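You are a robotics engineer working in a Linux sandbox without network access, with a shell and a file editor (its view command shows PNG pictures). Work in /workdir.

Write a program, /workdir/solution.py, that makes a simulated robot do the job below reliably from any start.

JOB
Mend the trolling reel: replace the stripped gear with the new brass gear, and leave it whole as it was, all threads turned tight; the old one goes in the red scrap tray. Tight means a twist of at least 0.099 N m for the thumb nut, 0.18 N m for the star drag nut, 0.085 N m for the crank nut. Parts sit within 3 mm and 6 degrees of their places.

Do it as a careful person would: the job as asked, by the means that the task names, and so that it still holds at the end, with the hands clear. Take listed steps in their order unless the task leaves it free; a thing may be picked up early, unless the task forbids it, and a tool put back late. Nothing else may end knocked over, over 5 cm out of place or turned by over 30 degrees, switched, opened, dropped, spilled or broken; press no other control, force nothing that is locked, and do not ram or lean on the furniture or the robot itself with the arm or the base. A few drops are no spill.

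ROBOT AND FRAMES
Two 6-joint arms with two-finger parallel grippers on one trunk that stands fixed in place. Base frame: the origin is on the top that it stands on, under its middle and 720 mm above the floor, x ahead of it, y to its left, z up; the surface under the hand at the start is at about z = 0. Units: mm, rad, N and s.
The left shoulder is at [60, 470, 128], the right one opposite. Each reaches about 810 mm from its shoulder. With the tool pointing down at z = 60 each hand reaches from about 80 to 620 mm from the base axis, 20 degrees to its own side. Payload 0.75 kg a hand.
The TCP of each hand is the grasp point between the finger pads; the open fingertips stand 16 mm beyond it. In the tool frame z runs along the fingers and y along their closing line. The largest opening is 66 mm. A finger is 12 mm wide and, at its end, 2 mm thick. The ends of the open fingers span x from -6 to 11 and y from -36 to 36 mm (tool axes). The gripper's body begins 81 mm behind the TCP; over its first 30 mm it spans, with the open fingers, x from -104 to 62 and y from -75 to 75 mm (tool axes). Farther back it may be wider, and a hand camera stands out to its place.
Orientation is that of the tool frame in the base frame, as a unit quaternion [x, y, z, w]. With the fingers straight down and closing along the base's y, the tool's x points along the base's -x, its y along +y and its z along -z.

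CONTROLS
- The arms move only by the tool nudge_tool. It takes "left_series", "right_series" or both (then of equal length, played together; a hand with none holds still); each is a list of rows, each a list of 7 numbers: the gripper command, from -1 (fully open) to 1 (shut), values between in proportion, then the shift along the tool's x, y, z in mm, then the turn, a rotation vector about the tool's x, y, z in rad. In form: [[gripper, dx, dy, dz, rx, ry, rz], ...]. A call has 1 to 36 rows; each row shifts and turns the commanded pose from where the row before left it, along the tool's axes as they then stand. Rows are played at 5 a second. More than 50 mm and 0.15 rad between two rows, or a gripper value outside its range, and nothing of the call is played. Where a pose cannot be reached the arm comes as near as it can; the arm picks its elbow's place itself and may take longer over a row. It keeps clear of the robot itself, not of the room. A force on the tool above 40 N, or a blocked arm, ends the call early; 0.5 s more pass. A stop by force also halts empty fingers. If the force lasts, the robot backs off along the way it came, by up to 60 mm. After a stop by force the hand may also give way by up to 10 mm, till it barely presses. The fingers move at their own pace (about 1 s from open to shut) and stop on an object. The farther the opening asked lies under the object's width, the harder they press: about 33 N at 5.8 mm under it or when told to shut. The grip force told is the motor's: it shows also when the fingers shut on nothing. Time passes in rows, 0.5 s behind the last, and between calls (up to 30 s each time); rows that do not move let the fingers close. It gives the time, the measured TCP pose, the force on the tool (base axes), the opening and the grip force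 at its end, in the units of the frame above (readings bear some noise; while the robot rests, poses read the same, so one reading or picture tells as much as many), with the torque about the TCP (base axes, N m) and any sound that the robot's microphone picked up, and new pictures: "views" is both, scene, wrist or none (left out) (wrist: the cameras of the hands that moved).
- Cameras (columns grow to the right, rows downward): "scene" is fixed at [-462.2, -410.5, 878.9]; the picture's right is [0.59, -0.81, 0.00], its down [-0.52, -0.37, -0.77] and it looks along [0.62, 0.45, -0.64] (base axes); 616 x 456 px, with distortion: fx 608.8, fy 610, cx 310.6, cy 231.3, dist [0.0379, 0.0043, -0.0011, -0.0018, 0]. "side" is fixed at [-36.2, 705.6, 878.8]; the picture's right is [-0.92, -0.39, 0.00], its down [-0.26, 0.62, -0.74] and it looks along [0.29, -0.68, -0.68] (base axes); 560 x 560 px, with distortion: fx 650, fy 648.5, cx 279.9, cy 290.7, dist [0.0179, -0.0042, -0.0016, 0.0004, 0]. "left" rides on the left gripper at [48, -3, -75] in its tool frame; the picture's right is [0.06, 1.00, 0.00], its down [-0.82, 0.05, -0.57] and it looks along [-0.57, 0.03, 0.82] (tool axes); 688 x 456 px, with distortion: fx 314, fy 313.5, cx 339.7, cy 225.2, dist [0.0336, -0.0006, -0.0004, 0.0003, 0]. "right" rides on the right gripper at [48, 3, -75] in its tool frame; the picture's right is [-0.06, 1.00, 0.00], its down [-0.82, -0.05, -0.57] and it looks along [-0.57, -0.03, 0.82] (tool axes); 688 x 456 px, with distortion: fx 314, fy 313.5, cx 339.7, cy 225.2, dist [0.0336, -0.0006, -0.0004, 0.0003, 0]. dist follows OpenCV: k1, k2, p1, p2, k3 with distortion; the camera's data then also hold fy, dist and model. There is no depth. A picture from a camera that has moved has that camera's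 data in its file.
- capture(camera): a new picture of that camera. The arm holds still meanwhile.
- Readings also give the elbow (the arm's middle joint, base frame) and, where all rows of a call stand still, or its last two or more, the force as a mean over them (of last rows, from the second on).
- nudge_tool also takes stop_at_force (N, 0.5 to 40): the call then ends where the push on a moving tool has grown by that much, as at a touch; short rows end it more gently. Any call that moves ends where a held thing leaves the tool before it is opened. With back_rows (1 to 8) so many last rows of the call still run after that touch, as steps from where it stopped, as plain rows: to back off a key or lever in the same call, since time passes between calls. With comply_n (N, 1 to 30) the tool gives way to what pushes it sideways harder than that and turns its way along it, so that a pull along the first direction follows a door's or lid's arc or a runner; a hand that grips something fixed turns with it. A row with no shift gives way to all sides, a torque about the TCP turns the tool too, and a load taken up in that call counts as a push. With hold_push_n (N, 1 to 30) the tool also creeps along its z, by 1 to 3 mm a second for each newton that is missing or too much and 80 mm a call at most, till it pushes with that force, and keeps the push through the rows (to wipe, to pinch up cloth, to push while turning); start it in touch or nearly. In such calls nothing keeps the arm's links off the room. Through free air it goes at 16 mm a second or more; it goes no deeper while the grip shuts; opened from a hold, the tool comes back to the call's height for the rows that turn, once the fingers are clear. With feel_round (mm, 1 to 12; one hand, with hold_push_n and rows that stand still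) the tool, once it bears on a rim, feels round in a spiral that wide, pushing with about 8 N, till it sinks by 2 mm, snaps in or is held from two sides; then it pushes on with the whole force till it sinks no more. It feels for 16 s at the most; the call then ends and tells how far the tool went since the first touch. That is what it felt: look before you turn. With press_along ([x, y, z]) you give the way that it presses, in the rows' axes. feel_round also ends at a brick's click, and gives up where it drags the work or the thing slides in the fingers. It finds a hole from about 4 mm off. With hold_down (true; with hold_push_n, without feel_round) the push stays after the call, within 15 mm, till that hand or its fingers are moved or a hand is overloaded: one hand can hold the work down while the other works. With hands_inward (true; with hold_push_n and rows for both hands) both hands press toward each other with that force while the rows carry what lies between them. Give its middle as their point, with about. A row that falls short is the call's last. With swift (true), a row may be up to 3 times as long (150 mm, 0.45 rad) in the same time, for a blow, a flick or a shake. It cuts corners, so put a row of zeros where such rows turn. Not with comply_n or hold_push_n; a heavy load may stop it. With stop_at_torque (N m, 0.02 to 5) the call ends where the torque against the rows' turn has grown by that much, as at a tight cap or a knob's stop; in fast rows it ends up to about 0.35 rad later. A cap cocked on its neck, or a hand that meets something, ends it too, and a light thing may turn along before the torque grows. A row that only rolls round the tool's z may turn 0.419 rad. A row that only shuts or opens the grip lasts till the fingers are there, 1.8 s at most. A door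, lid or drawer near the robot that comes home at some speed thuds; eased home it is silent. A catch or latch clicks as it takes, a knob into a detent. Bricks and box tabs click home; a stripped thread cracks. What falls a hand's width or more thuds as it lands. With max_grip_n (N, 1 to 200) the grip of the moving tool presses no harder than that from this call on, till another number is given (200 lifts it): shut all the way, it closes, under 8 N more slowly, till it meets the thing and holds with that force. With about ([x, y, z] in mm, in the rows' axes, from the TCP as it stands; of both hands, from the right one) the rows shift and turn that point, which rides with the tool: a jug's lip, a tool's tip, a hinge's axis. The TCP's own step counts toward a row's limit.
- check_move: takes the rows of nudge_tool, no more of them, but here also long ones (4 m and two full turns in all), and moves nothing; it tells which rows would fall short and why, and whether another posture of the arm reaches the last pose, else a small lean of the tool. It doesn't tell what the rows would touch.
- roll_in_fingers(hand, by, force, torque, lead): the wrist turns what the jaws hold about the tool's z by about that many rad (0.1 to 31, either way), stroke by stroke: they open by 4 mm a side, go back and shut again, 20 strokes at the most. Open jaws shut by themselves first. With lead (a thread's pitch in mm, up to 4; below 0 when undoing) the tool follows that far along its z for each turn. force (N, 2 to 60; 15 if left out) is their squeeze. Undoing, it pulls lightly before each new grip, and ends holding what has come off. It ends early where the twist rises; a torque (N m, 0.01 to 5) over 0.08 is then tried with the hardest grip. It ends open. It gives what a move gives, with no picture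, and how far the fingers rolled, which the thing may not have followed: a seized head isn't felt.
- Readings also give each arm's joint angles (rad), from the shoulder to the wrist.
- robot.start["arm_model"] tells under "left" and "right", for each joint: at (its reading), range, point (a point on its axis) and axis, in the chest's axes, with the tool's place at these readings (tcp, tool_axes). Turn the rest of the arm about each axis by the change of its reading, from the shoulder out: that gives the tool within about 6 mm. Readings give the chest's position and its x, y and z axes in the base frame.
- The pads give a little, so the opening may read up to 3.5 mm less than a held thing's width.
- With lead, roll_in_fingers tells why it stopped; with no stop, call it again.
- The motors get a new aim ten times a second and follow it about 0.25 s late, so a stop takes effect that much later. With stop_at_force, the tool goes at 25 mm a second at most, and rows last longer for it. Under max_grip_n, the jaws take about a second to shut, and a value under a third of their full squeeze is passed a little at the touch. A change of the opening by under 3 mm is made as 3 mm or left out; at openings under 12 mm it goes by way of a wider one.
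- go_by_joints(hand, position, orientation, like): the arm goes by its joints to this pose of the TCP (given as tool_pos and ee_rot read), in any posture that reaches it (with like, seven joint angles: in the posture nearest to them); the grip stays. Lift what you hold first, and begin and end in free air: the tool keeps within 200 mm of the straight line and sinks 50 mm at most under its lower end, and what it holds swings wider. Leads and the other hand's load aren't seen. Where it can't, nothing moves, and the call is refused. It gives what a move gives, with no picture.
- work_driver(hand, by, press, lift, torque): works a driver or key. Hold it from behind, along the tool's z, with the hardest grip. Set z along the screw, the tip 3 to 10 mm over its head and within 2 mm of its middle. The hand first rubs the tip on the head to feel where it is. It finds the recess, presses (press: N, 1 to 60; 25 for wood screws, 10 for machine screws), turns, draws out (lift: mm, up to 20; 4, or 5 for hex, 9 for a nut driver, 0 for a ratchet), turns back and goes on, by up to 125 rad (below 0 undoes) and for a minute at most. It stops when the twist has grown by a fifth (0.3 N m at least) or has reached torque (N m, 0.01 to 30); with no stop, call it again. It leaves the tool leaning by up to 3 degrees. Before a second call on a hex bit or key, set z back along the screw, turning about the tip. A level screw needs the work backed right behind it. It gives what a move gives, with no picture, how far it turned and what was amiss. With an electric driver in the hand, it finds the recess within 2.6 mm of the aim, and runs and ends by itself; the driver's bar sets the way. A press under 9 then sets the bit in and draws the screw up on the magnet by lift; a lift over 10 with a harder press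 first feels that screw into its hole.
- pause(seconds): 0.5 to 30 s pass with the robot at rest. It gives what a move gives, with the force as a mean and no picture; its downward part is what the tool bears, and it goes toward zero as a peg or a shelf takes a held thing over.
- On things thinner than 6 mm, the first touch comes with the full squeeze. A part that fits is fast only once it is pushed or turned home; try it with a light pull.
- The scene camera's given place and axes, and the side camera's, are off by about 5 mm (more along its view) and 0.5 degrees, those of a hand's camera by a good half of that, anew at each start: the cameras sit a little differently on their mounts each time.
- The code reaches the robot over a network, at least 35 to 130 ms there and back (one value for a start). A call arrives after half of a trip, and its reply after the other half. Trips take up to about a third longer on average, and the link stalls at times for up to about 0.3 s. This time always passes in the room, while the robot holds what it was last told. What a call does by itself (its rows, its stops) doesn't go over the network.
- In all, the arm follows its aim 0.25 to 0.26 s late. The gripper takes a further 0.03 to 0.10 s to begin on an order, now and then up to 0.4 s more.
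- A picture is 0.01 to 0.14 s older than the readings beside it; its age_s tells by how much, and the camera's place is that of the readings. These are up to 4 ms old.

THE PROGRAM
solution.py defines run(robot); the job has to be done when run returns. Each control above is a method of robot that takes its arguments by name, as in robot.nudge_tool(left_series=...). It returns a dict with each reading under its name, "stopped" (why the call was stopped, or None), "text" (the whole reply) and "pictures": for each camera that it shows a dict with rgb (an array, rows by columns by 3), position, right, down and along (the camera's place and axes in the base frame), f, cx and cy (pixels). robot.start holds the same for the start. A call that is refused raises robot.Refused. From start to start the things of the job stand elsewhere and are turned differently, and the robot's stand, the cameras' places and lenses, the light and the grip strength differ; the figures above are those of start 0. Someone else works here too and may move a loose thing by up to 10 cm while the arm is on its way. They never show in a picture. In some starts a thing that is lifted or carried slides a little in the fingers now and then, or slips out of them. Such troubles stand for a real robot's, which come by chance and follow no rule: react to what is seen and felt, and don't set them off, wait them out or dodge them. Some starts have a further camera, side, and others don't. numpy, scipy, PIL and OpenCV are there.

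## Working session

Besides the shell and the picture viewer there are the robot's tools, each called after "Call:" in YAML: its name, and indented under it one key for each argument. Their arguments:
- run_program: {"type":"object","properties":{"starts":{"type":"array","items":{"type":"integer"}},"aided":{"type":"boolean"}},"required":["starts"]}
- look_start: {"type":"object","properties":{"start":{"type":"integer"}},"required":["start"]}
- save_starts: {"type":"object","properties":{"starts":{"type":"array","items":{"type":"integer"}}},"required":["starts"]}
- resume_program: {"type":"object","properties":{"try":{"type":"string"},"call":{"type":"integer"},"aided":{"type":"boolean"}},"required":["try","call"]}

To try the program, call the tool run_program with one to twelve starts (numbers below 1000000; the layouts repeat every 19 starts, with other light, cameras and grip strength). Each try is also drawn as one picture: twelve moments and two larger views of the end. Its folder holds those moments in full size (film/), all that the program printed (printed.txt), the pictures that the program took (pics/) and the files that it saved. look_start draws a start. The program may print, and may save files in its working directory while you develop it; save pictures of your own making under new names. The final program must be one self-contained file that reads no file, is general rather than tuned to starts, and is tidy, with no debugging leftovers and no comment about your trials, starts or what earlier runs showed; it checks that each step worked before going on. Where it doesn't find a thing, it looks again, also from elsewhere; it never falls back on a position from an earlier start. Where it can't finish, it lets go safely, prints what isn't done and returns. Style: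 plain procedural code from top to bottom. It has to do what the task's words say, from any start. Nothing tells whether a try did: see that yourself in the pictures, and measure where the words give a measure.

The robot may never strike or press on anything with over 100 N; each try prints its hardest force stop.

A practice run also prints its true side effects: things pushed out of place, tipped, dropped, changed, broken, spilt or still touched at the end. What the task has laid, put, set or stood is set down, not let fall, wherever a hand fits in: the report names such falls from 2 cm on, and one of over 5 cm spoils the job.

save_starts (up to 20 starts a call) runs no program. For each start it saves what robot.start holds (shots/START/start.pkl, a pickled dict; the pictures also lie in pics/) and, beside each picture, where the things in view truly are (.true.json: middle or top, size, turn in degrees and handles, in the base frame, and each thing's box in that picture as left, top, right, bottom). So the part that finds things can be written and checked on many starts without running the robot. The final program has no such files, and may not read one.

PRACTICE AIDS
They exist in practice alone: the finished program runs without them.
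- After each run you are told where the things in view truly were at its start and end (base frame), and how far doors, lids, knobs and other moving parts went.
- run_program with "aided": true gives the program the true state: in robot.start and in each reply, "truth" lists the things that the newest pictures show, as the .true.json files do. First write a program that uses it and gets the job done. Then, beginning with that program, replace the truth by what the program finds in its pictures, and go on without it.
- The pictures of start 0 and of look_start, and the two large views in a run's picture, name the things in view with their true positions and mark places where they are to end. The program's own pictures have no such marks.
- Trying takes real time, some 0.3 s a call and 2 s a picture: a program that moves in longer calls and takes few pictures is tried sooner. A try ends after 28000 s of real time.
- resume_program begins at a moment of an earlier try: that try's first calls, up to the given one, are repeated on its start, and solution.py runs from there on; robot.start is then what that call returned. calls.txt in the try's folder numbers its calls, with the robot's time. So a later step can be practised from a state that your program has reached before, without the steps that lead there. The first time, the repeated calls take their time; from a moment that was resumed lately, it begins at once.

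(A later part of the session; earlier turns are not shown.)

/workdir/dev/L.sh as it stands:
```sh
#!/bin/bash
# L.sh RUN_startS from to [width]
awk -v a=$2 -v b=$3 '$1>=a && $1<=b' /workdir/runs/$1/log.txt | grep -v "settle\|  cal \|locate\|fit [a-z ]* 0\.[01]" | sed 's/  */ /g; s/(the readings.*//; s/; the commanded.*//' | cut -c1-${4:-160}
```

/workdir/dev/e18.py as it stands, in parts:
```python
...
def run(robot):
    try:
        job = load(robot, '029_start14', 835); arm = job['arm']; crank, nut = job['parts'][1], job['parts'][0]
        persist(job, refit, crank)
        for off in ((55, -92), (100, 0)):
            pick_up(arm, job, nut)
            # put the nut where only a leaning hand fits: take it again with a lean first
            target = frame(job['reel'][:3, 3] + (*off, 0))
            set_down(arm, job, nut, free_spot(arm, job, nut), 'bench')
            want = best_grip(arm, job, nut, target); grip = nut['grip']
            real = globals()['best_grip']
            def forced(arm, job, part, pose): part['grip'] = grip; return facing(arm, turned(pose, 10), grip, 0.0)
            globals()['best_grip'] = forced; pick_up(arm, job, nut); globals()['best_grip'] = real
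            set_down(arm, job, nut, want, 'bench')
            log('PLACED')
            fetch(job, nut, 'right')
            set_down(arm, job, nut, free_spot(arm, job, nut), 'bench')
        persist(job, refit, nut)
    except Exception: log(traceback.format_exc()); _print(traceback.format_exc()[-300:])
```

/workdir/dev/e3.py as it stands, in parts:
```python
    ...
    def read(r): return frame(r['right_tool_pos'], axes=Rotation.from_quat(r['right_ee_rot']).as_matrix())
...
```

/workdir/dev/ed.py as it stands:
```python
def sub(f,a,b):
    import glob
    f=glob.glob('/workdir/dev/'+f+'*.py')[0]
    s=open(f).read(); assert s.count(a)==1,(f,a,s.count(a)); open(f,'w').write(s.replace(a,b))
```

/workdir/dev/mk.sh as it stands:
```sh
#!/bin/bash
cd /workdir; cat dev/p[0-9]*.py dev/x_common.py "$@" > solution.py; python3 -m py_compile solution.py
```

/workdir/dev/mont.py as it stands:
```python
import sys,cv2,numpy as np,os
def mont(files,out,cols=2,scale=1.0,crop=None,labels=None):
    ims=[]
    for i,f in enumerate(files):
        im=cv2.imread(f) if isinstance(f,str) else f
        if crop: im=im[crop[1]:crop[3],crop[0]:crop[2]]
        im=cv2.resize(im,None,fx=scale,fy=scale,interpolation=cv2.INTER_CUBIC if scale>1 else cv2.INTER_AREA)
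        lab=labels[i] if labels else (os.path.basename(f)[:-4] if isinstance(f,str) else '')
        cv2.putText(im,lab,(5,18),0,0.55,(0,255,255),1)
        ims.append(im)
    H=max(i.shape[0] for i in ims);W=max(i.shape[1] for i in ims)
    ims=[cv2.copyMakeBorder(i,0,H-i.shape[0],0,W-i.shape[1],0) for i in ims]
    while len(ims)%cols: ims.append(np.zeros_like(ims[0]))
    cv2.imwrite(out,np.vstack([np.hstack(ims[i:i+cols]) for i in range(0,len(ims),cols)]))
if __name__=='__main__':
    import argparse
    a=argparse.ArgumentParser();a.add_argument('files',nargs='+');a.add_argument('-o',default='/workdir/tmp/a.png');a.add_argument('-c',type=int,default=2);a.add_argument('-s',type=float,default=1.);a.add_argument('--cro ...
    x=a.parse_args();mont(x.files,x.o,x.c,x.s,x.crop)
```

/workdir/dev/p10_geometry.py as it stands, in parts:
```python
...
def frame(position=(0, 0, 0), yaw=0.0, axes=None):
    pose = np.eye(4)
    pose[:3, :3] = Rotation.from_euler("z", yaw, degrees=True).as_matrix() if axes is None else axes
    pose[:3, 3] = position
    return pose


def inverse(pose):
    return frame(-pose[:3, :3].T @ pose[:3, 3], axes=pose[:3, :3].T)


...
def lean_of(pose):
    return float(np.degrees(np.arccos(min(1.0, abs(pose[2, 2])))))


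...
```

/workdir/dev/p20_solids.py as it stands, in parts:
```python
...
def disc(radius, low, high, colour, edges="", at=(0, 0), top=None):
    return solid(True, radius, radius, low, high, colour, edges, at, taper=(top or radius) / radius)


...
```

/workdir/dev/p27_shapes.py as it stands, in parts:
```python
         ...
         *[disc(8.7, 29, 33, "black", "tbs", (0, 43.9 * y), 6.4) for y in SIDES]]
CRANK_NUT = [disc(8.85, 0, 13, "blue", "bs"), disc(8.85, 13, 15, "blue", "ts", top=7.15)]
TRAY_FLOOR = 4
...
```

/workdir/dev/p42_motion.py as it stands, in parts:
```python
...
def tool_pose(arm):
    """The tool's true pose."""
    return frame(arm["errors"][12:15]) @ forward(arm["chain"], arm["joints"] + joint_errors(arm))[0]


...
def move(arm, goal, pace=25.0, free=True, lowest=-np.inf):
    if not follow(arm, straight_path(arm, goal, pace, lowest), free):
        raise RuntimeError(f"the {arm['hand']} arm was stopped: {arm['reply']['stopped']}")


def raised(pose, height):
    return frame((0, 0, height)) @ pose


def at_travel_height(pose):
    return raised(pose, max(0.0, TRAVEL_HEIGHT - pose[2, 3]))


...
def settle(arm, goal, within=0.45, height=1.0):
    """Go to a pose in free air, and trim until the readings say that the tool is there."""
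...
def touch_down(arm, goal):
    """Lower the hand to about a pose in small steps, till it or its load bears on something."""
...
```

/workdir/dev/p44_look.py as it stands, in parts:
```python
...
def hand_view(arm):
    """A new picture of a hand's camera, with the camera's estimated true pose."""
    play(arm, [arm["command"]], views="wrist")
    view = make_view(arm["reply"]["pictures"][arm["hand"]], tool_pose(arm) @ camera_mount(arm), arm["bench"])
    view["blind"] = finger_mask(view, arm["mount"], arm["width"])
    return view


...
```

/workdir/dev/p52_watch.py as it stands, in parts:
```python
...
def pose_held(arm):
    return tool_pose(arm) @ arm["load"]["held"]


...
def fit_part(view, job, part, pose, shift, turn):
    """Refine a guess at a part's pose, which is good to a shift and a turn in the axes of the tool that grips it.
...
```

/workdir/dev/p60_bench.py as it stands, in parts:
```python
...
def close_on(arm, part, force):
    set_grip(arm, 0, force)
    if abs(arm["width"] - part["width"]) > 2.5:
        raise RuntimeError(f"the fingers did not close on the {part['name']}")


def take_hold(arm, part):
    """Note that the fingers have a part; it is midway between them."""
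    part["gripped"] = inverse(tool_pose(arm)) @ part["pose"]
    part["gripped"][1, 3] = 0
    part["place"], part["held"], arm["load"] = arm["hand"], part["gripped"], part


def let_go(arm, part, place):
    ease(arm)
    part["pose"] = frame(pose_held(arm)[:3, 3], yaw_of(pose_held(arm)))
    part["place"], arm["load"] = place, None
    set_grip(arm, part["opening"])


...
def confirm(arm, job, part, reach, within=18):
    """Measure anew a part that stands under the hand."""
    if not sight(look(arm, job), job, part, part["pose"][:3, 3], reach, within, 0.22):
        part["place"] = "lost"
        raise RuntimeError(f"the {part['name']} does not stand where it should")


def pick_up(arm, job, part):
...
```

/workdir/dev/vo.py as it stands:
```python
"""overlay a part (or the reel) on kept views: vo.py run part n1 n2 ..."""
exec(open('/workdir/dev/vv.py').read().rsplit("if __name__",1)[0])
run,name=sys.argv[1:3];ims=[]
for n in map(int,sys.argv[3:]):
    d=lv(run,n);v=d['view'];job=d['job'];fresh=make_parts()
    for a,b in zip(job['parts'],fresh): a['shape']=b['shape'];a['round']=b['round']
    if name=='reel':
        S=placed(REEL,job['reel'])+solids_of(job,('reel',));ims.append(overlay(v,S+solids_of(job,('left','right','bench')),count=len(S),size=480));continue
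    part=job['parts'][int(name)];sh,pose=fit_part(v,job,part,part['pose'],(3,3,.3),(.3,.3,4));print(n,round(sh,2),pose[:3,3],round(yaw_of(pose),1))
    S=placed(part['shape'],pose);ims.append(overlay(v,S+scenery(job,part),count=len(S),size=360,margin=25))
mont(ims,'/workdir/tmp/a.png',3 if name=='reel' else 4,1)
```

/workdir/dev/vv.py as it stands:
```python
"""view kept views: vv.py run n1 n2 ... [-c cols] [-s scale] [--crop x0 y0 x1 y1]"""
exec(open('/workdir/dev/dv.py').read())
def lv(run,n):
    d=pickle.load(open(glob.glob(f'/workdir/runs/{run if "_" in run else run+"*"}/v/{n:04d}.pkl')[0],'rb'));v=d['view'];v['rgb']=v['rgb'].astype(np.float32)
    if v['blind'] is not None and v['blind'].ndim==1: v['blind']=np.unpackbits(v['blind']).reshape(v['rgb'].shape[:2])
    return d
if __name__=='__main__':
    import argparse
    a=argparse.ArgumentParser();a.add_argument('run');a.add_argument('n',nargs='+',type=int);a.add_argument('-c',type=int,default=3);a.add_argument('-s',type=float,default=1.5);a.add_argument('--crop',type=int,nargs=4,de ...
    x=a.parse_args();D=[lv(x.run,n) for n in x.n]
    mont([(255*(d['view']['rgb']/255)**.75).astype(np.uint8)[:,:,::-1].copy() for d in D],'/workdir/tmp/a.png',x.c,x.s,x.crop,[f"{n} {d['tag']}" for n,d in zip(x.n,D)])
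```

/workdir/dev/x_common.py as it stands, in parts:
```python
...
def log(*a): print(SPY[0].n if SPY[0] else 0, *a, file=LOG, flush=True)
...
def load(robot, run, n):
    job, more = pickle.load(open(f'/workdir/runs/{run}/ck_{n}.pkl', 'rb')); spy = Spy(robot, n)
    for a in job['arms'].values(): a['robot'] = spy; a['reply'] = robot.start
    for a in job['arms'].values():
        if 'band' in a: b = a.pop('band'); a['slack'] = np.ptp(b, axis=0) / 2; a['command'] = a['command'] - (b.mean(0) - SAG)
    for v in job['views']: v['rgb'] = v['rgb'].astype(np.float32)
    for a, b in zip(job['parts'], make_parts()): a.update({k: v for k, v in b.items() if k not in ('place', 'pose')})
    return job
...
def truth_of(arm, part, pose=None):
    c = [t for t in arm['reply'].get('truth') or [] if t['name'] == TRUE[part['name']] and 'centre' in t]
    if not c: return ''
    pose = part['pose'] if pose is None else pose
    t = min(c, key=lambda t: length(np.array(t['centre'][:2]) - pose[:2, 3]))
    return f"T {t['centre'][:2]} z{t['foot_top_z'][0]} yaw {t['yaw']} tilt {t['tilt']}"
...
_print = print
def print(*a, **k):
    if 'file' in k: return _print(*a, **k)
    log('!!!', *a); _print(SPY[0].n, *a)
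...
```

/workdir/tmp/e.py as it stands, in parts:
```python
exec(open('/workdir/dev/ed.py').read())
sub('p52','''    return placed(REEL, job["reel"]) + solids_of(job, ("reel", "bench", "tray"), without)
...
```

View /workdir/tmp/a.png

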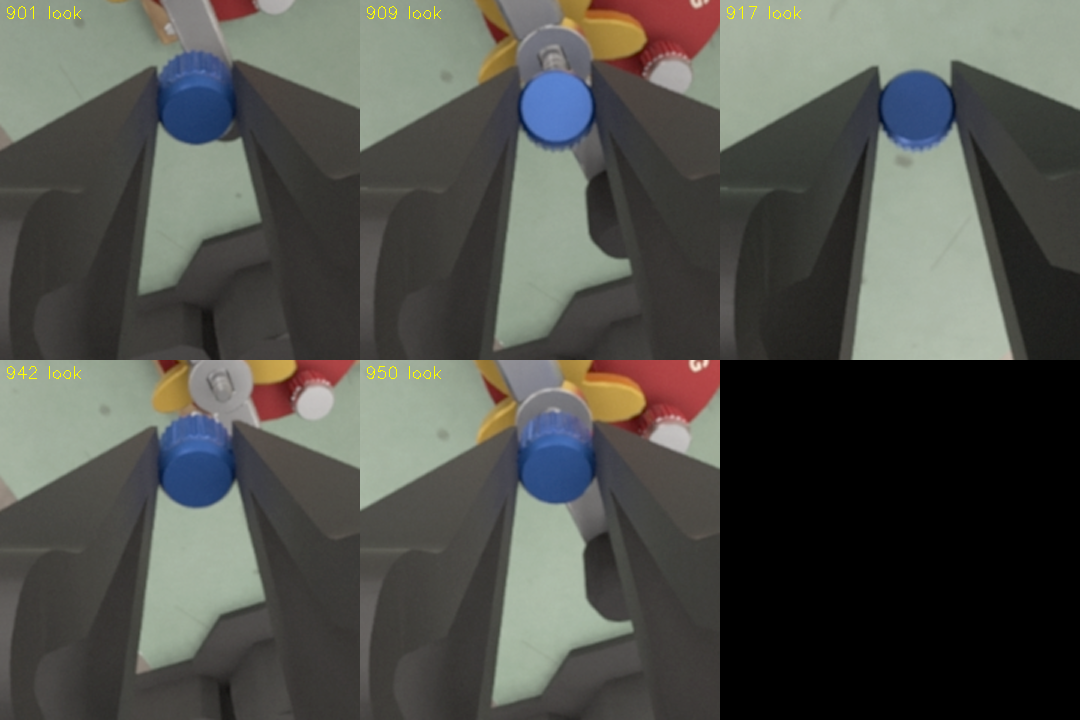

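```bash
cd /workdir && sed -i "s/part=job\['parts'\]\[int(name)\]/job['arms']={'left':0,'right':0};part=job['parts'][int(name)]/" dev/vo.py && cat > dev/t_nut.py <<'EOF'
import pickle,glob,re
exec(open('/workdir/dev/dv.py').read())
V={'now':CRANK_NUT,'tbs':[CRANK_NUT[0],disc(8.85,13,15,"blue","tbs",top=7.15)],'bs':[CRANK_NUT[0],disc(8.85,13,15,"blue","bs",top=7.15)]}
res={k:[] for k in V}; tags=[]
for run in ['034_start14','029_start15','029_start1','029_start8','029_start17','029_start12']:
    for l in open(f'/workdir/runs/{run}/log.txt'):
        m=re.match(r'(\d+)\s+fit crank nut (\S+) \d+ \[(.*?)\] yaw (\S+)',l)
        if not m: continue
        try: d=pickle.load(open(f'/workdir/runs/{run}/v/{int(m[1]):04d}.pkl','rb'))
        except: continue
        v=d['view']; v['rgb']=v['rgb'].astype(np.float32)
        if v['blind'] is not None: v['blind']=np.unpackbits(v['blind'])[:v['rgb'].shape[0]*v['rgb'].shape[1]].reshape(v['rgb'].shape[:2])
        job=d['job']; job['arms']={'left':0,'right':0}; part=job['parts'][0]; p0=frame(np.array(m[3].split(),float),float(m[4]))
        tags.append((run,int(m[1]),part['place'],round(lean_of(d['tool']))))
        for k,s in V.items():
            part['shape']=s; sh,p=fit_part(v,job,part,p0,(2,2,.1),(.2,.2,6)); res[k].append((sh,*(inverse(d['tool'])[:3,:3]@(p-p0)[:3,3])[:2]))
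for place in ('bench','right','reel'):
  for lean in (0,1):
    sel=np.array([t[2]==place and (t[3]>8)==lean for t in tags])
    if sel.any():
      for k in V: r=np.array(res[k])[sel]; print(place,lean,k,sel.sum(),'share',np.sort(r[:,0])[:4].round(2),np.median(r[:,0]).round(2),'shift',r[:,1:].mean(0).round(2),r[:,1:].std(0).round(2))
EOF
python3 dev/t_nut.py
```

```text
bench 0 now 30 share [0.41 0.48 0.51 0.57] 0.79 shift [-0.  0.] [0.03 0.03]
bench 0 tbs 30 share [0.62 0.63 0.64 0.66] 0.8 shift [0.08 0.  ] [0.05 0.03]
bench 0 bs 30 share [0.63 0.67 0.7  0.71] 0.91 shift [-0.09  0.  ] [0.16 0.04]
bench 1 now 7 share [0.13 0.26 0.35 0.4 ] 0.4 shift [0.   0.01] [0.04 0.03]
bench 1 tbs 7 share [0.6  0.64 0.65 0.66] 0.66 shift [0.06 0.02] [0.08 0.13]
bench 1 bs 7 share [0.69 0.71 0.81 0.85] 0.85 shift [0.12 0.03] [0.13 0.16]
right 0 now 26 share [0.02 0.05 0.14 0.33] 0.61 shift [-0.05  0.01] [0.13 0.14]
right 0 tbs 26 share [0.03 0.05 0.26 0.31] 0.6 shift [-0.05  0.01] [0.17 0.1 ]
right 0 bs 26 share [0.04 0.04 0.34 0.4 ] 0.84 shift [-0.23 -0.01] [0.29 0.16]
right 1 now 2 share [0.25 0.29] 0.27 shift [0.07 0.01] [0.08 0.09]
right 1 tbs 2 share [0.51 0.51] 0.51 shift [0.16 0.01] [0.06 0.08]
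right 1 bs 2 share [0.57 0.6 ] 0.58 shift [0.25 0.01] [0.02 0.06]
reel 0 now 5 share [0.2  0.31 0.33 0.37] 0.33 shift [-0.01 -0.  ] [0.03 0.02]
reel 0 tbs 5 share [0.35 0.45 0.46 0.49] 0.46 shift [ 0.02 -0.01] [0.03 0.02]
reel 0 bs 5 share [0.28 0.33 0.34 0.42] 0.34 shift [0.33 0.01] [0.17 0.03]
```

```bash
cd /workdir && python3 - <<'EOF'
exec(open('/workdir/dev/ed.py').read())
sub('p27', '"blue", "ts", top=7.15', '"blue", "tbs", top=7.15')
EOF
sed -i 's/for off in ((55, -92), (100, 0)):/for off in ((100, 0),):/' dev/e18.py; dev/mk.sh dev/e18.py
```

```text
(no output)
```

Call:
resume_program:
  try: "029_start14"
  call: 835
  aided: true

```text
start 14: the program ran to its end; ended at 2480 s after 382 calls; force stops 0; side effects: none; picture: runs/035_start14/film.png
truly, at the start (base frame, mm): new brass gear middle [81.0, -200.0, 8.0], turned -152.0 degrees; reel side cover middle [125.0, -10.0, 100.0], turned -90.0 degrees; reel crank middle [105.0, -10.0, 154.0], turned -90.0 degrees; thumb nut middle [133.0, 21.0, 113.0], turned -90.0 degrees; thumb nut middle [133.0, -41.0, 113.0], turned -90.0 degrees; star drag nut middle [105.0, -12.0, 123.0], turned -90.0 degrees; crank nut middle [105.0, -10.0, 153.0], turned -90.0 degrees; red scrap tray top [20.0, 128.0, 4.0], turned -105.0 degrees; reel leaflet middle [483.0, -129.0, 133.0], turned -93.0 degrees; rod handle leaflet middle [444.0, 730.0, 133.0], turned -90.0 degrees
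truly, at the end (base frame, mm): reel side cover middle [125.0, -10.0, 100.0], turned -90.0 degrees; reel crank middle [73.0, -219.0, 10.0], turned -84.0 degrees; thumb nut middle [133.0, 21.0, 113.0], turned 44.0 degrees; thumb nut middle [133.0, -41.0, 113.0], turned 74.0 degrees; star drag nut middle [107.0, -8.0, 123.0], turned 47.0 degrees; crank nut middle [272.0, -200.0, 8.0], turned -118.0 degrees; stripped gear middle [18.0, 127.0, 12.0], turned -105.0 degrees; red scrap tray top [20.0, 128.0, 4.0], turned -105.0 degrees; red scrap tray middle [20.0, 128.0, 13.0], turned -105.0 degrees; rod handle leaflet middle [444.0, 730.0, 133.0], turned -90.0 degrees; reel leaflet middle [483.0, -129.0, 133.0], turned -93.0 degrees
853 Trouble: the crank has slipped out of the fingers.
905 Trouble: the crank is nowhere to be seen.
957 Trouble: the crank is nowhere to be seen.
1009 Trouble: the crank is nowhere to be seen.
1061 Trouble: the crank is nowhere to be seen.
1113 Trouble: the crank is nowhere to be seen.
1165 Trouble: the crank is nowhere to be seen.
1217 Trouble: the crank is nowhere to be seen.
  persist(job, refit, crank)
    ~~~~~~~^^^^^^^^^^^^^^^^^^^
  File "solution.py", line 1594, in g
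    r = f(*a, **k); after(r, SPY[0].n - n, *a, **k); return r
  File "solution.py", line 1524, in persist
    raise RuntimeError(f"giving up on the {part['name']}")
RuntimeError: giving up on the crank
```

```bash
cd /workdir && dev/L.sh 035_start14 910 2000 150 | grep -v "held True\|push to" | head -90
```

```text
911 follow 12 lag [-1. 12. -3. -2. 1. -4.] slack [ 4. 16. 6. 1. 5. 5.]
917 follow 12 lag [-3. -6. -0. 4. 5. 1.] slack [ 3. 15. 6. 1. 3. 5.]
918 fit crank 0.22 17 [ 91.8 -222.9 -0. ] yaw 11.5 lean 0.0 by [ 0.6 -0.4 -0. ] T [73.0, -219.0] z-1.0 yaw -84.0 tilt 93
920 follow 24 lag [ 2. 0. 1. 1. -1. 3.] slack [ 3. 15. 6. 1. 3. 5.]
923 follow 12 lag [ 2. 13. 4. -0. -1. 1.] slack [ 3. 15. 6. 1. 3. 5.]
926 follow 13 lag [ -9. -5. -2. 6. -4. -11.] slack [ 3. 15. 6. 1. 3. 5.]
927 fit crank 0.37 24 [ 96.4 -224.3 -0. ] yaw 12.7 lean 0.0 by [ 4.3 1.5 -0. ] T [73.0, -219.0] z-1.0 yaw -84.0 tilt 93
929 follow 24 lag [-1. -5. 1. -0. 4. -2.] slack [ 3. 15. 6. 1. 3. 5.]
932 follow 12 lag [-2. 0. -4. 2. -5. 0.] slack [ 3. 15. 6. 1. 3. 5.]
936 fit crank 0.25 12 [42.8 -8. 0. ] yaw -41.5 lean 0.0 by [2.2 1.6 0. ] T [73.0, -219.0] z-1.0 yaw -84.0 tilt 93
938 follow 11 lag [-1. 2. -1. -4. -2. 0.] slack [ 3. 15. 6. 1. 3. 5.]
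941 follow 12 lag [-1. 5. -1. 7. 0. 2.] slack [ 3. 15. 6. 1. 3. 5.]
944 follow 25 lag [ 2. -2. -2. -0. 5. -2.] slack [ 3. 15. 6. 1. 3. 5.]
947 follow 24 lag [-1. 1. -6. 1. -4. 1.] slack [ 3. 15. 6. 1. 3. 5.]
948 fit crank 0.38 32 [ 96.6 -210.3 -0. ] yaw 7.3 lean 0.0 by [ 2.5 2. -0. ] T [73.0, -219.0] z-1.0 yaw -84.0 tilt 93
950 follow 24 lag [ 0. -6. 6. -2. -1. 4.] slack [ 3. 14. 4. 2. 4. 6.]
953 follow 12 lag [ 6. 3. -2. -3. -4. 4.] slack [ 3. 14. 4. 2. 4. 6.]
956 follow 12 lag [-2. -6. 11. 8. 1. 1.] slack [ 3. 14. 4. 2. 4. 6.]
957 fit crank 0.21 14 [49.7 27.4 0. ] yaw 16.0 lean 0.0 by [0.3 2. 0. ] T [73.0, -219.0] z-1.0 yaw -84.0 tilt 93
957 !!! Trouble: the crank is nowhere to be seen.
957 > free_hand
960 < free_hand 3
960 > search crank
963 follow 12 lag [-2. 5. -1. -1. -2. -7.] slack [ 3. 14. 4. 2. 4. 6.]
969 follow 12 lag [-9. -6. -3. -1. -3. -8.] slack [ 2. 12. 5. 2. 4. 6.]
970 fit crank 0.29 19 [ 96.8 -222. -0. ] yaw 14.1 lean 0.0 by [ 4.4 1.5 -0. ] T [73.0, -219.0] z-1.0 yaw -84.0 tilt 93
972 follow 24 lag [ 4. 2. -1. 1. 2. -6.] slack [ 2. 12. 5. 2. 4. 6.]
975 follow 12 lag [ 2. 11. -3. 1. 1. 7.] slack [ 2. 12. 5. 2. 4. 6.]
978 follow 13 lag [-5. -0. -6. 2. 0. -4.] slack [ 2. 12. 5. 2. 4. 6.]
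979 fit crank 0.39 26 [ 96.7 -224.2 -0. ] yaw 12.4 lean 0.0 by [ 4.7 0.1 -0. ] T [73.0, -219.0] z-1.0 yaw -84.0 tilt 93
981 follow 24 lag [ 2. -7. 5. -2. 1. -3.] slack [ 2. 12. 5. 2. 4. 6.]
984 follow 12 lag [-2. 2. -5. 4. -4. -0.] slack [ 2. 12. 5. 2. 4. 6.]
990 follow 11 lag [-1. 1. -4. -4. 4. 10.] slack [ 2. 12. 5. 2. 4. 6.]
993 follow 12 lag [-1. -7. 8. 4. -0. -6.] slack [ 2. 12. 5. 2. 4. 6.]
996 follow 24 lag [ 0. -1. -0. -0. 6. -4.] slack [ 2. 12. 5. 2. 4. 6.]
997 fit crank 0.21 18 [ 131.4 -389.4 0. ] yaw 45.1 lean 0.0 by [1.6 0.9 0. ] T [73.0, -219.0] z-1.0 yaw -84.0 tilt 93
999 follow 24 lag [-1. 3. -5. 3. -7. 9.] slack [ 2. 12. 5. 2. 4. 6.]
1000 fit crank 0.37 31 [ 96.9 -210.2 -0. ] yaw 7.1 lean 0.0 by [ 2.3 1.6 -0. ] T [73.0, -219.0] z-1.0 yaw -84.0 tilt 93
1002 follow 24 lag [ 2. -10. 4. -3. -1. -4.] slack [ 2. 10. 4. 1. 5. 5.]
1005 follow 12 lag [-3. 3. -5. -3. 3. -1.] slack [ 2. 10. 4. 1. 5. 5.]
1008 follow 12 lag [ 3. -5. -1. 9. -1. 0.] slack [ 2. 10. 4. 1. 5. 5.]
1009 !!! Trouble: the crank is nowhere to be seen.
1009 > free_hand
1012 < free_hand 3
1012 > search crank
1015 follow 12 lag [-1. 0. 5. -5. 1. -1.] slack [ 2. 10. 4. 1. 5. 5.]
1021 follow 12 lag [ 0. 1. -4. 1. 7. 1.] slack [ 2. 10. 5. 1. 3. 5.]
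1022 fit crank 0.26 19 [ 92.2 -223.8 0. ] yaw 8.3 lean 0.0 by [ 0.9 -1.6 0. ] T [73.0, -219.0] z-1.0 yaw -84.0 tilt 93
1024 follow 24 lag [ 8. -1. 2. -4. -3. 7.] slack [ 2. 10. 5. 1. 3. 5.]
1027 follow 12 lag [-1. -5. 8. 4. -3. -6.] slack [ 2. 10. 5. 1. 3. 5.]
1030 follow 13 lag [-4. 3. -7. -2. 1. 0.] slack [ 2. 10. 5. 1. 3. 5.]
1031 fit crank 0.41 28 [ 96.1 -222.8 -0. ] yaw 3.5 lean 0.0 by [ 4.1 -0.6 -0. ] T [73.0, -219.0] z-1.0 yaw -84.0 tilt 93
1033 follow 24 lag [ 1. -0. 1. -1. 2. -1.] slack [ 2. 10. 5. 1. 3. 5.]
1036 follow 12 lag [ 2. 2. -2. 0. -5. 3.] slack [ 2. 10. 5. 1. 3. 5.]
1042 follow 11 lag [ 0. 4. -4. -3. 2. 8.] slack [ 2. 10. 5. 1. 3. 5.]
1045 follow 12 lag [ 4. -2. 7. 5. -2. 2.] slack [ 2. 10. 5. 1. 3. 5.]
1048 follow 25 lag [ 0. -4. 5. -0. 1. -6.] slack [ 2. 10. 5. 1. 3. 5.]
1051 follow 24 lag [ -2. -2. 3. 1. -10. 2.] slack [ 2. 10. 5. 1. 3. 5.]
1052 fit crank 0.40 34 [ 96.7 -210. -0. ] yaw 7.2 lean 0.0 by [ 2. 1.7 -0. ] T [73.0, -219.0] z-1.0 yaw -84.0 tilt 93
1054 follow 24 lag [-1. -2. 0. 0. 5. -2.] slack [ 2. 10. 5. 1. 2. 4.]
1057 follow 12 lag [ 1. 3. -6. -2. 1. 0.] slack [ 2. 10. 5. 1. 2. 4.]
1060 follow 12 lag [ 6. -11. 7. 3. -1. 5.] slack [ 2. 10. 5. 1. 2. 4.]
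1061 !!! Trouble: the crank is nowhere to be seen.
1061 > free_hand
1064 < free_hand 3
1064 > search crank
1067 follow 12 lag [-2. 8. 0. -3. -2. -2.] slack [ 2. 10. 6. 1. 3. 4.]
1073 follow 12 lag [ 4. 5. -5. -1. 3. 2.] slack [ 3. 11. 7. 2. 2. 4.]
1074 fit crank 0.28 19 [ 97.2 -222.7 -0. ] yaw 13.1 lean 0.0 by [ 5.6 -0.9 -0. ] T [73.0, -219.0] z-1.0 yaw -84.0 tilt 93
1076 follow 24 lag [ 5. -1. 2. 2. 3. 2.] slack [ 3. 11. 7. 2. 2. 4.]
1079 follow 12 lag [ 2. 7. -4. -3. 6. 2.] slack [ 3. 11. 7. 2. 2. 4.]
1082 follow 13 lag [-4. -4. 2. 4. -7. -6.] slack [ 3. 11. 7. 2. 2. 4.]
1083 fit crank 0.23 17 [ 90.3 -223.8 0. ] yaw 10.0 lean 0.0 by [-0.4 0.9 0. ] T [73.0, -219.0] z-1.0 yaw -84.0 tilt 93
1085 follow 24 lag [-2. 3. -1. -1. 2. 1.] slack [ 3. 11. 7. 2. 2. 4.]
1088 follow 12 lag [-1. -1. -0. 5. 1. -1.] slack [ 3. 11. 7. 2. 2. 4.]
1094 follow 11 lag [ -0. 5. -3. -10. -4. 7.] slack [ 3. 11. 7. 2. 2. 4.]
1097 follow 12 lag [ 5. -1. -1. 6. 3. -0.] slack [ 3. 11. 7. 2. 2. 4.]
1100 follow 24 lag [ 2. 0. -1. -1. 3. -2.] slack [ 3. 11. 7. 2. 2. 4.]
1103 follow 24 lag [ 0. -2. 0. 1. -2. 4.] slack [ 3. 11. 7. 2. 2. 4.]
1104 fit crank 0.37 32 [ 97. -210.2 -0. ] yaw 7.4 lean 0.0 by [ 2.7 3.8 -0. ] T [73.0, -219.0] z-1.0 yaw -84.0 tilt 93
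1106 follow 24 lag [-0. -4. 4. -2. 1. 4.] slack [ 3. 10. 6. 2. 2. 5.]
1109 follow 12 lag [-2. 2. -2. -1. -3. -4.] slack [ 3. 10. 6. 2. 2. 5.]
1112 follow 12 lag [ 1. -8. 2. 3. 3. 1.] slack [ 3. 10. 6. 2. 2. 5.]
1113 !!! Trouble: the crank is nowhere to be seen.
1113 > free_hand
1116 < free_hand 3
1116 > search crank
1119 follow 12 lag [-1. 10. -1. -3. -2. 0.] slack [ 3. 10. 7. 2. 2. 5.]
1125 follow 12 lag [ 1. 4. -4. 2. 0. -3.] slack [ 3. 11. 7. 1. 2. 5.]
1126 fit crank 0.36 23 [ 95.3 -222.4 0. ] yaw 16.9 lean 0.0 by [3.5 1.1 0. ] T [73.0, -219.0] z-1.0 yaw -84.0 tilt 93
```

```bash
cd /workdir && dev/L.sh 035_start14 846 853 170; echo; dev/L.sh 034_start14 846 856 170 | head; echo; dev/L.sh 033_start14 848 853 170; for r in 029 031 032 033 034 035; do echo $r; awk '$1>=849 && $1<=856 {printf "%s:%s ", $1, $2}' runs/${r}_start14/calls.txt; head -1 runs/${r}_start14/calls.txt; done; ls runs/035_start14 runs/035_start14/film | head -40
```

```text
848 push to 1.9 t 1763.9 tip [ 136.6 -251.2 2. ] yaw 60.4 lean 0.0 w 34.2 0.0 F [1.8, 4.5, -4.5] Tz 0.01 q6 0.28
849 push to 0.3 t 1765.5 tip [ 136.8 -252. 0.4] yaw 60.2 lean 0.2 w 34.2 0.0 F [0.2, -3.6, -8.5] Tz -0.09 q6 0.29
850 push to -1.3 t 1767.2 tip [ 136.4 -251.1 0.4] yaw 60.5 lean 0.2 w 34.4 0.3 F [-0.4, 0.6, -6.4] Tz 0.01 q6 0.28
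851 grip t 1769.2 tip [ 136.7 -250.8 0.7] yaw 60.5 lean 0.2 w 18.6 32.6 F [0.3, 3.6, -1.7] Tz 0.03 q6 0.28
852 < pick_up 17 None
852 > put_on crank right
853 # nudge_tool stopped in row 6 (right hand): the held thing left the tool
853 !!! Trouble: the crank has slipped out of the fingers.
853 > free_hand

855 push to 1.9 t 1777.9 tip [ 137.2 -253.9 0.5] yaw 59.8 lean 0.3 w 34.2 0.1 F [1.2, -0.9, -3.0] Tz -0.01 q6 0.28
856 push to 0.2 t 1779.5 tip [ 137.1 -251.7 0.5] yaw 60.1 lean 0.3 w 34.2 0.0 F [-0.1, -0.2, -1.4] Tz 0.02 q6 0.28

848 push to 1.9 t 1763.7 tip [ 136.3 -250.8 2. ] yaw 60.2 lean 0.1 w 34.2 0.0 F [-0.1, 5.4, -5.2] Tz 0.04 q6 0.28
849 push to 0.2 t 1765.3 tip [ 135.8 -252.5 0.6] yaw 60.2 lean 0.1 w 34.2 0.1 F [-1.5, 3.7, -7.5] Tz 0.08 q6 0.28
850 push to -1.4 t 1766.9 tip [ 136.3 -252.1 0.6] yaw 60.1 lean 0.2 w 34.4 0.3 F [-0.8, 1.5, -2.7] Tz 0.01 q6 0.29
851 grip t 1769.0 tip [ 136.1 -251.9 0.5] yaw 60.1 lean 0.2 w 18.6 32.8 F [-0.3, 3.1, -2.4] Tz 0.05 q6 0.28
852 < pick_up 17 None
852 > put_on crank right
029
849:1766.7 850:1768.4 851:1770.0 852:1772.0 853:1774.2 854:1776.3 855:1777.3 856:1779.2 1 2.0 s nudge_tool
031
849:1766.3 850:1768.3 851:1770.6 852:1771.5 853:1773.4 854:1774.2 1 2.0 s nudge_tool
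032
849:1766.2 850:1768.4 851:1770.5 852:1772.1 853:1773.7 854:1775.7 855:1778.0 856:1778.8 1 2.0 s nudge_tool
033
849:1765.3 850:1766.9 851:1769.0 852:1771.2 853:1774.0 854:1777.4 855:1778.2 856:1780.3 1 2.0 s nudge_tool
034
849:1766.6 850:1768.8 851:1770.4 852:1772.0 853:1773.7 854:1775.9 855:1777.9 856:1779.5 1 2.0 s nudge_tool
035
849:1765.5 850:1767.2 851:1769.2 852:1771.4 853:1773.7 854:1774.7 855:1776.1 856:1778.5 1 2.0 s nudge_tool
runs/035_start14:
calls.txt
film
film.png
log.txt
pics
printed.txt
solution.py
v

runs/035_start14/film:
00_1740s.png
01_1837s.png
02_1837s.png
03_1938s.png
04_2040s.png
05_2040s.png
06_2149s.png
07_2149s.png
08_2265s.png
09_2385s.png
10_2385s.png
11_2480s.png
```

```bash
cd /workdir
for x in "028_start7 crank 860" "028_start18 old 489" "029_start5 new 529" "028_start15 side 548"; do set -- $x; dev/L.sh $1 $(($3-8)) $(($3+14)) 170 | grep "fit $2\|grip t" | sed 's/.*grip t/grip/; s/.* T \[/T [/' | cut -c1-70 | tr '\n' '|'; echo; done
cat > dev/e19.py <<'EOF'

def run(robot):
    try:
        job = load(robot, '029_start14', 835); arm = job['arm']; part = job['parts'][1]
        pick_up(arm, job, part)
        goal = part['pose'] @ part['grip']
        for k in range(30):
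            move(arm, at_travel_height(tool_pose(arm)))
            v = hand_view(arm); log('   cycle', k, truth_of(arm, part, pose_held(arm)), arm['width'], arm['reply']['t'])
            move(arm, raised(goal, 6)); touch_down(arm, goal); let_go(arm, part, 'bench')
            settle(arm, raised(goal, 25), 1.0); confirm(arm, job, part, 8); goal = part['pose'] @ part['grip']
            settle(arm, raised(goal, 5), 0.8); touch_down(arm, goal)
            close_on(arm, part, 40); take_hold(arm, part)
            move(arm, raised(tool_pose(arm), 25), 8)
    except Exception: log(traceback.format_exc()); _print(traceback.format_exc()[-100:])
EOF
dev/mk.sh dev/e19.py
```

```text
T [220.0, -221.0] z0.0 yaw -120.0 tilt 0|grip 1811.3 tip [ 227.5 -221.3 3.9] yaw 60.2 lean 0.0 w 18.4 33.1 F [-|T [222.0, -222.0] z0.0 yaw -120.0 tilt 0|T [222.0, -222.0] z0.0 yaw -120.0 tilt 0|
T [197.0, 19.0] z0.0 yaw -23.0 tilt 0|T [197.0, 19.0] z0.0 yaw -23.0 tilt 0|grip 949.4 tip [197.5 18.3 4.9] yaw 59.9 lean 0.0 w 29.3 33.3 F [0.5, |T [201.0, 19.0] z0.0 yaw -23.0 tilt 0|T [201.0, 19.0] z0.0 yaw -23.0 tilt 0|T [201.0, 19.0] z0.0 yaw -23.0 tilt 0|
T [98.0, -280.0] z0.0 yaw 127.0 tilt 0|grip 1055.4 tip [ 97.2 -286.7 3.7] yaw 0.3 lean 0.2 w 29.2 33.0 F [-1.|T [98.0, -285.0] z0.0 yaw 124.0 tilt 0|T [98.0, -285.0] z0.0 yaw 124.0 tilt 0|T [98.0, -285.0] z0.0 yaw 124.0 tilt 0|
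T [3.0, -114.0] z0.0 yaw 0.0 tilt 0|T [3.0, -114.0] z0.0 yaw 0.0 tilt 0|grip 1030.8 tip [ -2.1 -134.2 23.7] yaw -179.2 lean 0.1 w 29.1 33.2 F |T [2.0, -107.0] z0.0 yaw 21.0 tilt 0|
```

Call:
resume_program:
  try: "029_start14"
  call: 835
  aided: true

```text
start 14: the program ran to its end; ended at 2509 s after 428 calls; force stops 0; side effects: none; picture: runs/036_start14/film.png
truly, at the start (base frame, mm): new brass gear middle [81.0, -200.0, 8.0], turned -152.0 degrees; reel side cover middle [125.0, -10.0, 100.0], turned -90.0 degrees; reel crank middle [105.0, -10.0, 154.0], turned -90.0 degrees; thumb nut middle [133.0, 21.0, 113.0], turned -90.0 degrees; thumb nut middle [133.0, -41.0, 113.0], turned -90.0 degrees; star drag nut middle [105.0, -12.0, 123.0], turned -90.0 degrees; crank nut middle [105.0, -10.0, 153.0], turned -90.0 degrees; red scrap tray top [20.0, 128.0, 4.0], turned -105.0 degrees; reel leaflet middle [483.0, -129.0, 133.0], turned -93.0 degrees; rod handle leaflet middle [444.0, 730.0, 133.0], turned -90.0 degrees
truly, at the end (base frame, mm): reel side cover middle [125.0, -10.0, 100.0], turned -90.0 degrees; reel crank middle [142.0, -256.0, 10.0], turned -120.0 degrees; thumb nut middle [133.0, 21.0, 113.0], turned 44.0 degrees; thumb nut middle [133.0, -41.0, 113.0], turned 74.0 degrees; star drag nut middle [107.0, -8.0, 123.0], turned 47.0 degrees; crank nut middle [272.0, -200.0, 8.0], turned -118.0 degrees; stripped gear middle [18.0, 127.0, 12.0], turned -105.0 degrees; red scrap tray top [20.0, 128.0, 4.0], turned -105.0 degrees; reel leaflet middle [483.0, -129.0, 133.0], turned -93.0 degrees; red scrap tray middle [20.0, 128.0, 13.0], turned -105.0 degrees; rod handle leaflet middle [444.0, 730.0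, 133.0], turned -90.0 degrees
rt['name']} does not stand where it should")
RuntimeError: the crank does not stand where it should
```

```bash
cd /workdir && grep "cycle\|#\|Error" runs/036_start14/log.txt | cut -c1-120
```

```text
857    cycle 0 T [124.0, -259.0] z195.0 yaw -120.0 tilt 0 18.6 1780.0
875    cycle 1 T [123.0, -258.0] z194.0 yaw -120.0 tilt 0 18.6 1812.3
895    cycle 2 T [122.0, -258.0] z194.0 yaw -120.0 tilt 0 18.6 1849.7
914    cycle 3 T [127.0, -257.0] z195.0 yaw -120.0 tilt 0 18.6 1884.3
932    cycle 4 T [125.0, -257.0] z197.0 yaw -120.0 tilt 0 18.6 1916.4
950    cycle 5 T [125.0, -256.0] z195.0 yaw -115.0 tilt 0 18.6 1949.3
970    cycle 6 T [126.0, -254.0] z196.0 yaw -116.0 tilt 0 18.6 1985.7
989    cycle 7 T [125.0, -258.0] z194.0 yaw -116.0 tilt 0 18.6 2019.8
1007    cycle 8 T [124.0, -257.0] z192.0 yaw -120.0 tilt 0 18.4 2052.3
1025    cycle 9 T [124.0, -257.0] z195.0 yaw -121.0 tilt 0 18.6 2083.9
1049    cycle 10 T [123.0, -258.0] z195.0 yaw -115.0 tilt 0 18.6 2128.0
1071    cycle 11 T [122.0, -257.0] z195.0 yaw -115.0 tilt 0 18.6 2166.7
1094    cycle 12 T [122.0, -255.0] z193.0 yaw -115.0 tilt 0 18.6 2208.4
1115    cycle 13 T [123.0, -252.0] z194.0 yaw -115.0 tilt 0 18.6 2245.8
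1138    cycle 14 T [121.0, -255.0] z191.0 yaw -115.0 tilt 1 18.4 2287.6
1165    cycle 15 T [121.0, -251.0] z195.0 yaw -116.0 tilt 0 18.6 2337.3
1189    cycle 16 T [120.0, -250.0] z193.0 yaw -116.0 tilt 0 18.6 2379.4
1211    cycle 17 T [122.0, -249.0] z197.0 yaw -115.0 tilt 0 18.6 2418.1
1236    cycle 18 T [121.0, -248.0] z194.0 yaw -115.0 tilt 0 18.6 2462.2
1256    cycle 19 T [124.0, -244.0] z189.0 yaw -115.0 tilt 0 18.4 2496.9
    raise RuntimeError(f"the {part['name']} does not stand where it should")
RuntimeError: the crank does not stand where it should
```

```bash
cd /workdir && awk '$1>=1236' runs/036_start14/log.txt | grep -v "locate\|^ " | sed 's/  */ /g' | cut -c1-150 | head -40; python3 dev/vv.py 036_start14 $(ls runs/036_start14/v | tail -2 | sed 's/.pkl//') -s 0.8
```

```text
1236 cycle 18 T [121.0, -248.0] z194.0 yaw -115.0 tilt 0 18.6 2462.2
1238 push to 10.5 t 2467.0 tip [ 135.7 -240. 10.5] yaw 64.6 lean 0.2 w 18.6 33.5 F [1.7, 1.4, -1.8] Tz -0.04 q6 0.23
1239 push to 8.8 t 2468.7 tip [ 135.7 -240.4 9.1] yaw 64.6 lean 0.1 w 18.6 33.0 F [-1.9, -4.1, -3.0] Tz 0.01 q6 0.23
1240 push to 7.1 t 2470.3 tip [ 134.8 -240.2 6.9] yaw 64.6 lean 0.1 w 18.6 32.9 F [-2.8, -4.6, -3.7] Tz 0.03 q6 0.23
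1241 push to 5.4 t 2471.9 tip [ 134.8 -240.2 6.6] yaw 64.8 lean 0.1 w 18.6 33.1 F [-3.0, -3.0, -1.9] Tz 0.02 q6 0.22
1244 settle 1 [0.7 1. 0.4] z 35.5
1245 fit crank 0.25 72 [ 133.5 -241. 13.6] yaw -25.9 lean 0.1 by [-0.6 1. -0. ] T [123.0, -244.0] z0.0 yaw -115.0 tilt 0
1246 settle 1 [0.6 0.5 0.5] z 19.1
1247 push to 15.6 t 2480.7 tip [ 135.7 -237.9 16.1] yaw 63.8 lean 0.2 w 33.6 0.1 F [-2.0, -4.3, -3.1] Tz 0.03 q6 0.24
1248 push to 13.9 t 2482.3 tip [ 136. -238.2 14.2] yaw 64.2 lean 0.2 w 33.6 0.1 F [-1.9, -2.5, -4.2] Tz 0.02 q6 0.24
1249 push to 12.2 t 2483.9 tip [ 135.6 -238.5 12.7] yaw 63.7 lean 0.3 w 33.6 0.1 F [-1.5, -5.6, -3.3] Tz 0.05 q6 0.25
1250 push to 10.5 t 2485.5 tip [ 135.3 -237. 10.7] yaw 64.2 lean 0.4 w 33.6 0.0 F [-0.3, 3.4, -0.3] Tz 0.07 q6 0.23
1251 push to 8.8 t 2487.2 tip [ 135.4 -239.8 7.8] yaw 63.8 lean 0.3 w 33.6 0.0 F [-1.0, -4.3, -3.3] Tz 0.09 q6 0.25
1252 push to 7.1 t 2489.1 tip [ 135.5 -237.9 6.2] yaw 64.2 lean 0.0 w 33.6 0.1 F [-0.6, 0.8, -1.5] Tz 0.02 q6 0.24
1253 grip t 2491.1 tip [ 136. -237.4 6.4] yaw 64.3 lean 0.1 w 18.4 33.5 F [-3.0, -5.4, 0.2] Tz 0.03 q6 0.23
1256 cycle 19 T [124.0, -244.0] z189.0 yaw -115.0 tilt 0 18.4 2496.9
1258 push to 15.6 t 2501.8 tip [ 134.4 -238.7 15.5] yaw 64.1 lean 0.4 w 18.4 33.1 F [1.3, 3.4, -3.2] Tz 0.03 q6 0.25
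1259 push to 13.9 t 2503.4 tip [ 134.7 -237.7 15.2] yaw 64.1 lean 0.1 w 18.4 32.8 F [0.7, 3.5, -1.4] Tz 0.04 q6 0.24
1262 settle 1 [0.7 0.7 0.2] z 40.3
1263 Traceback (most recent call last):
RuntimeError: the crank does not stand where it should
```

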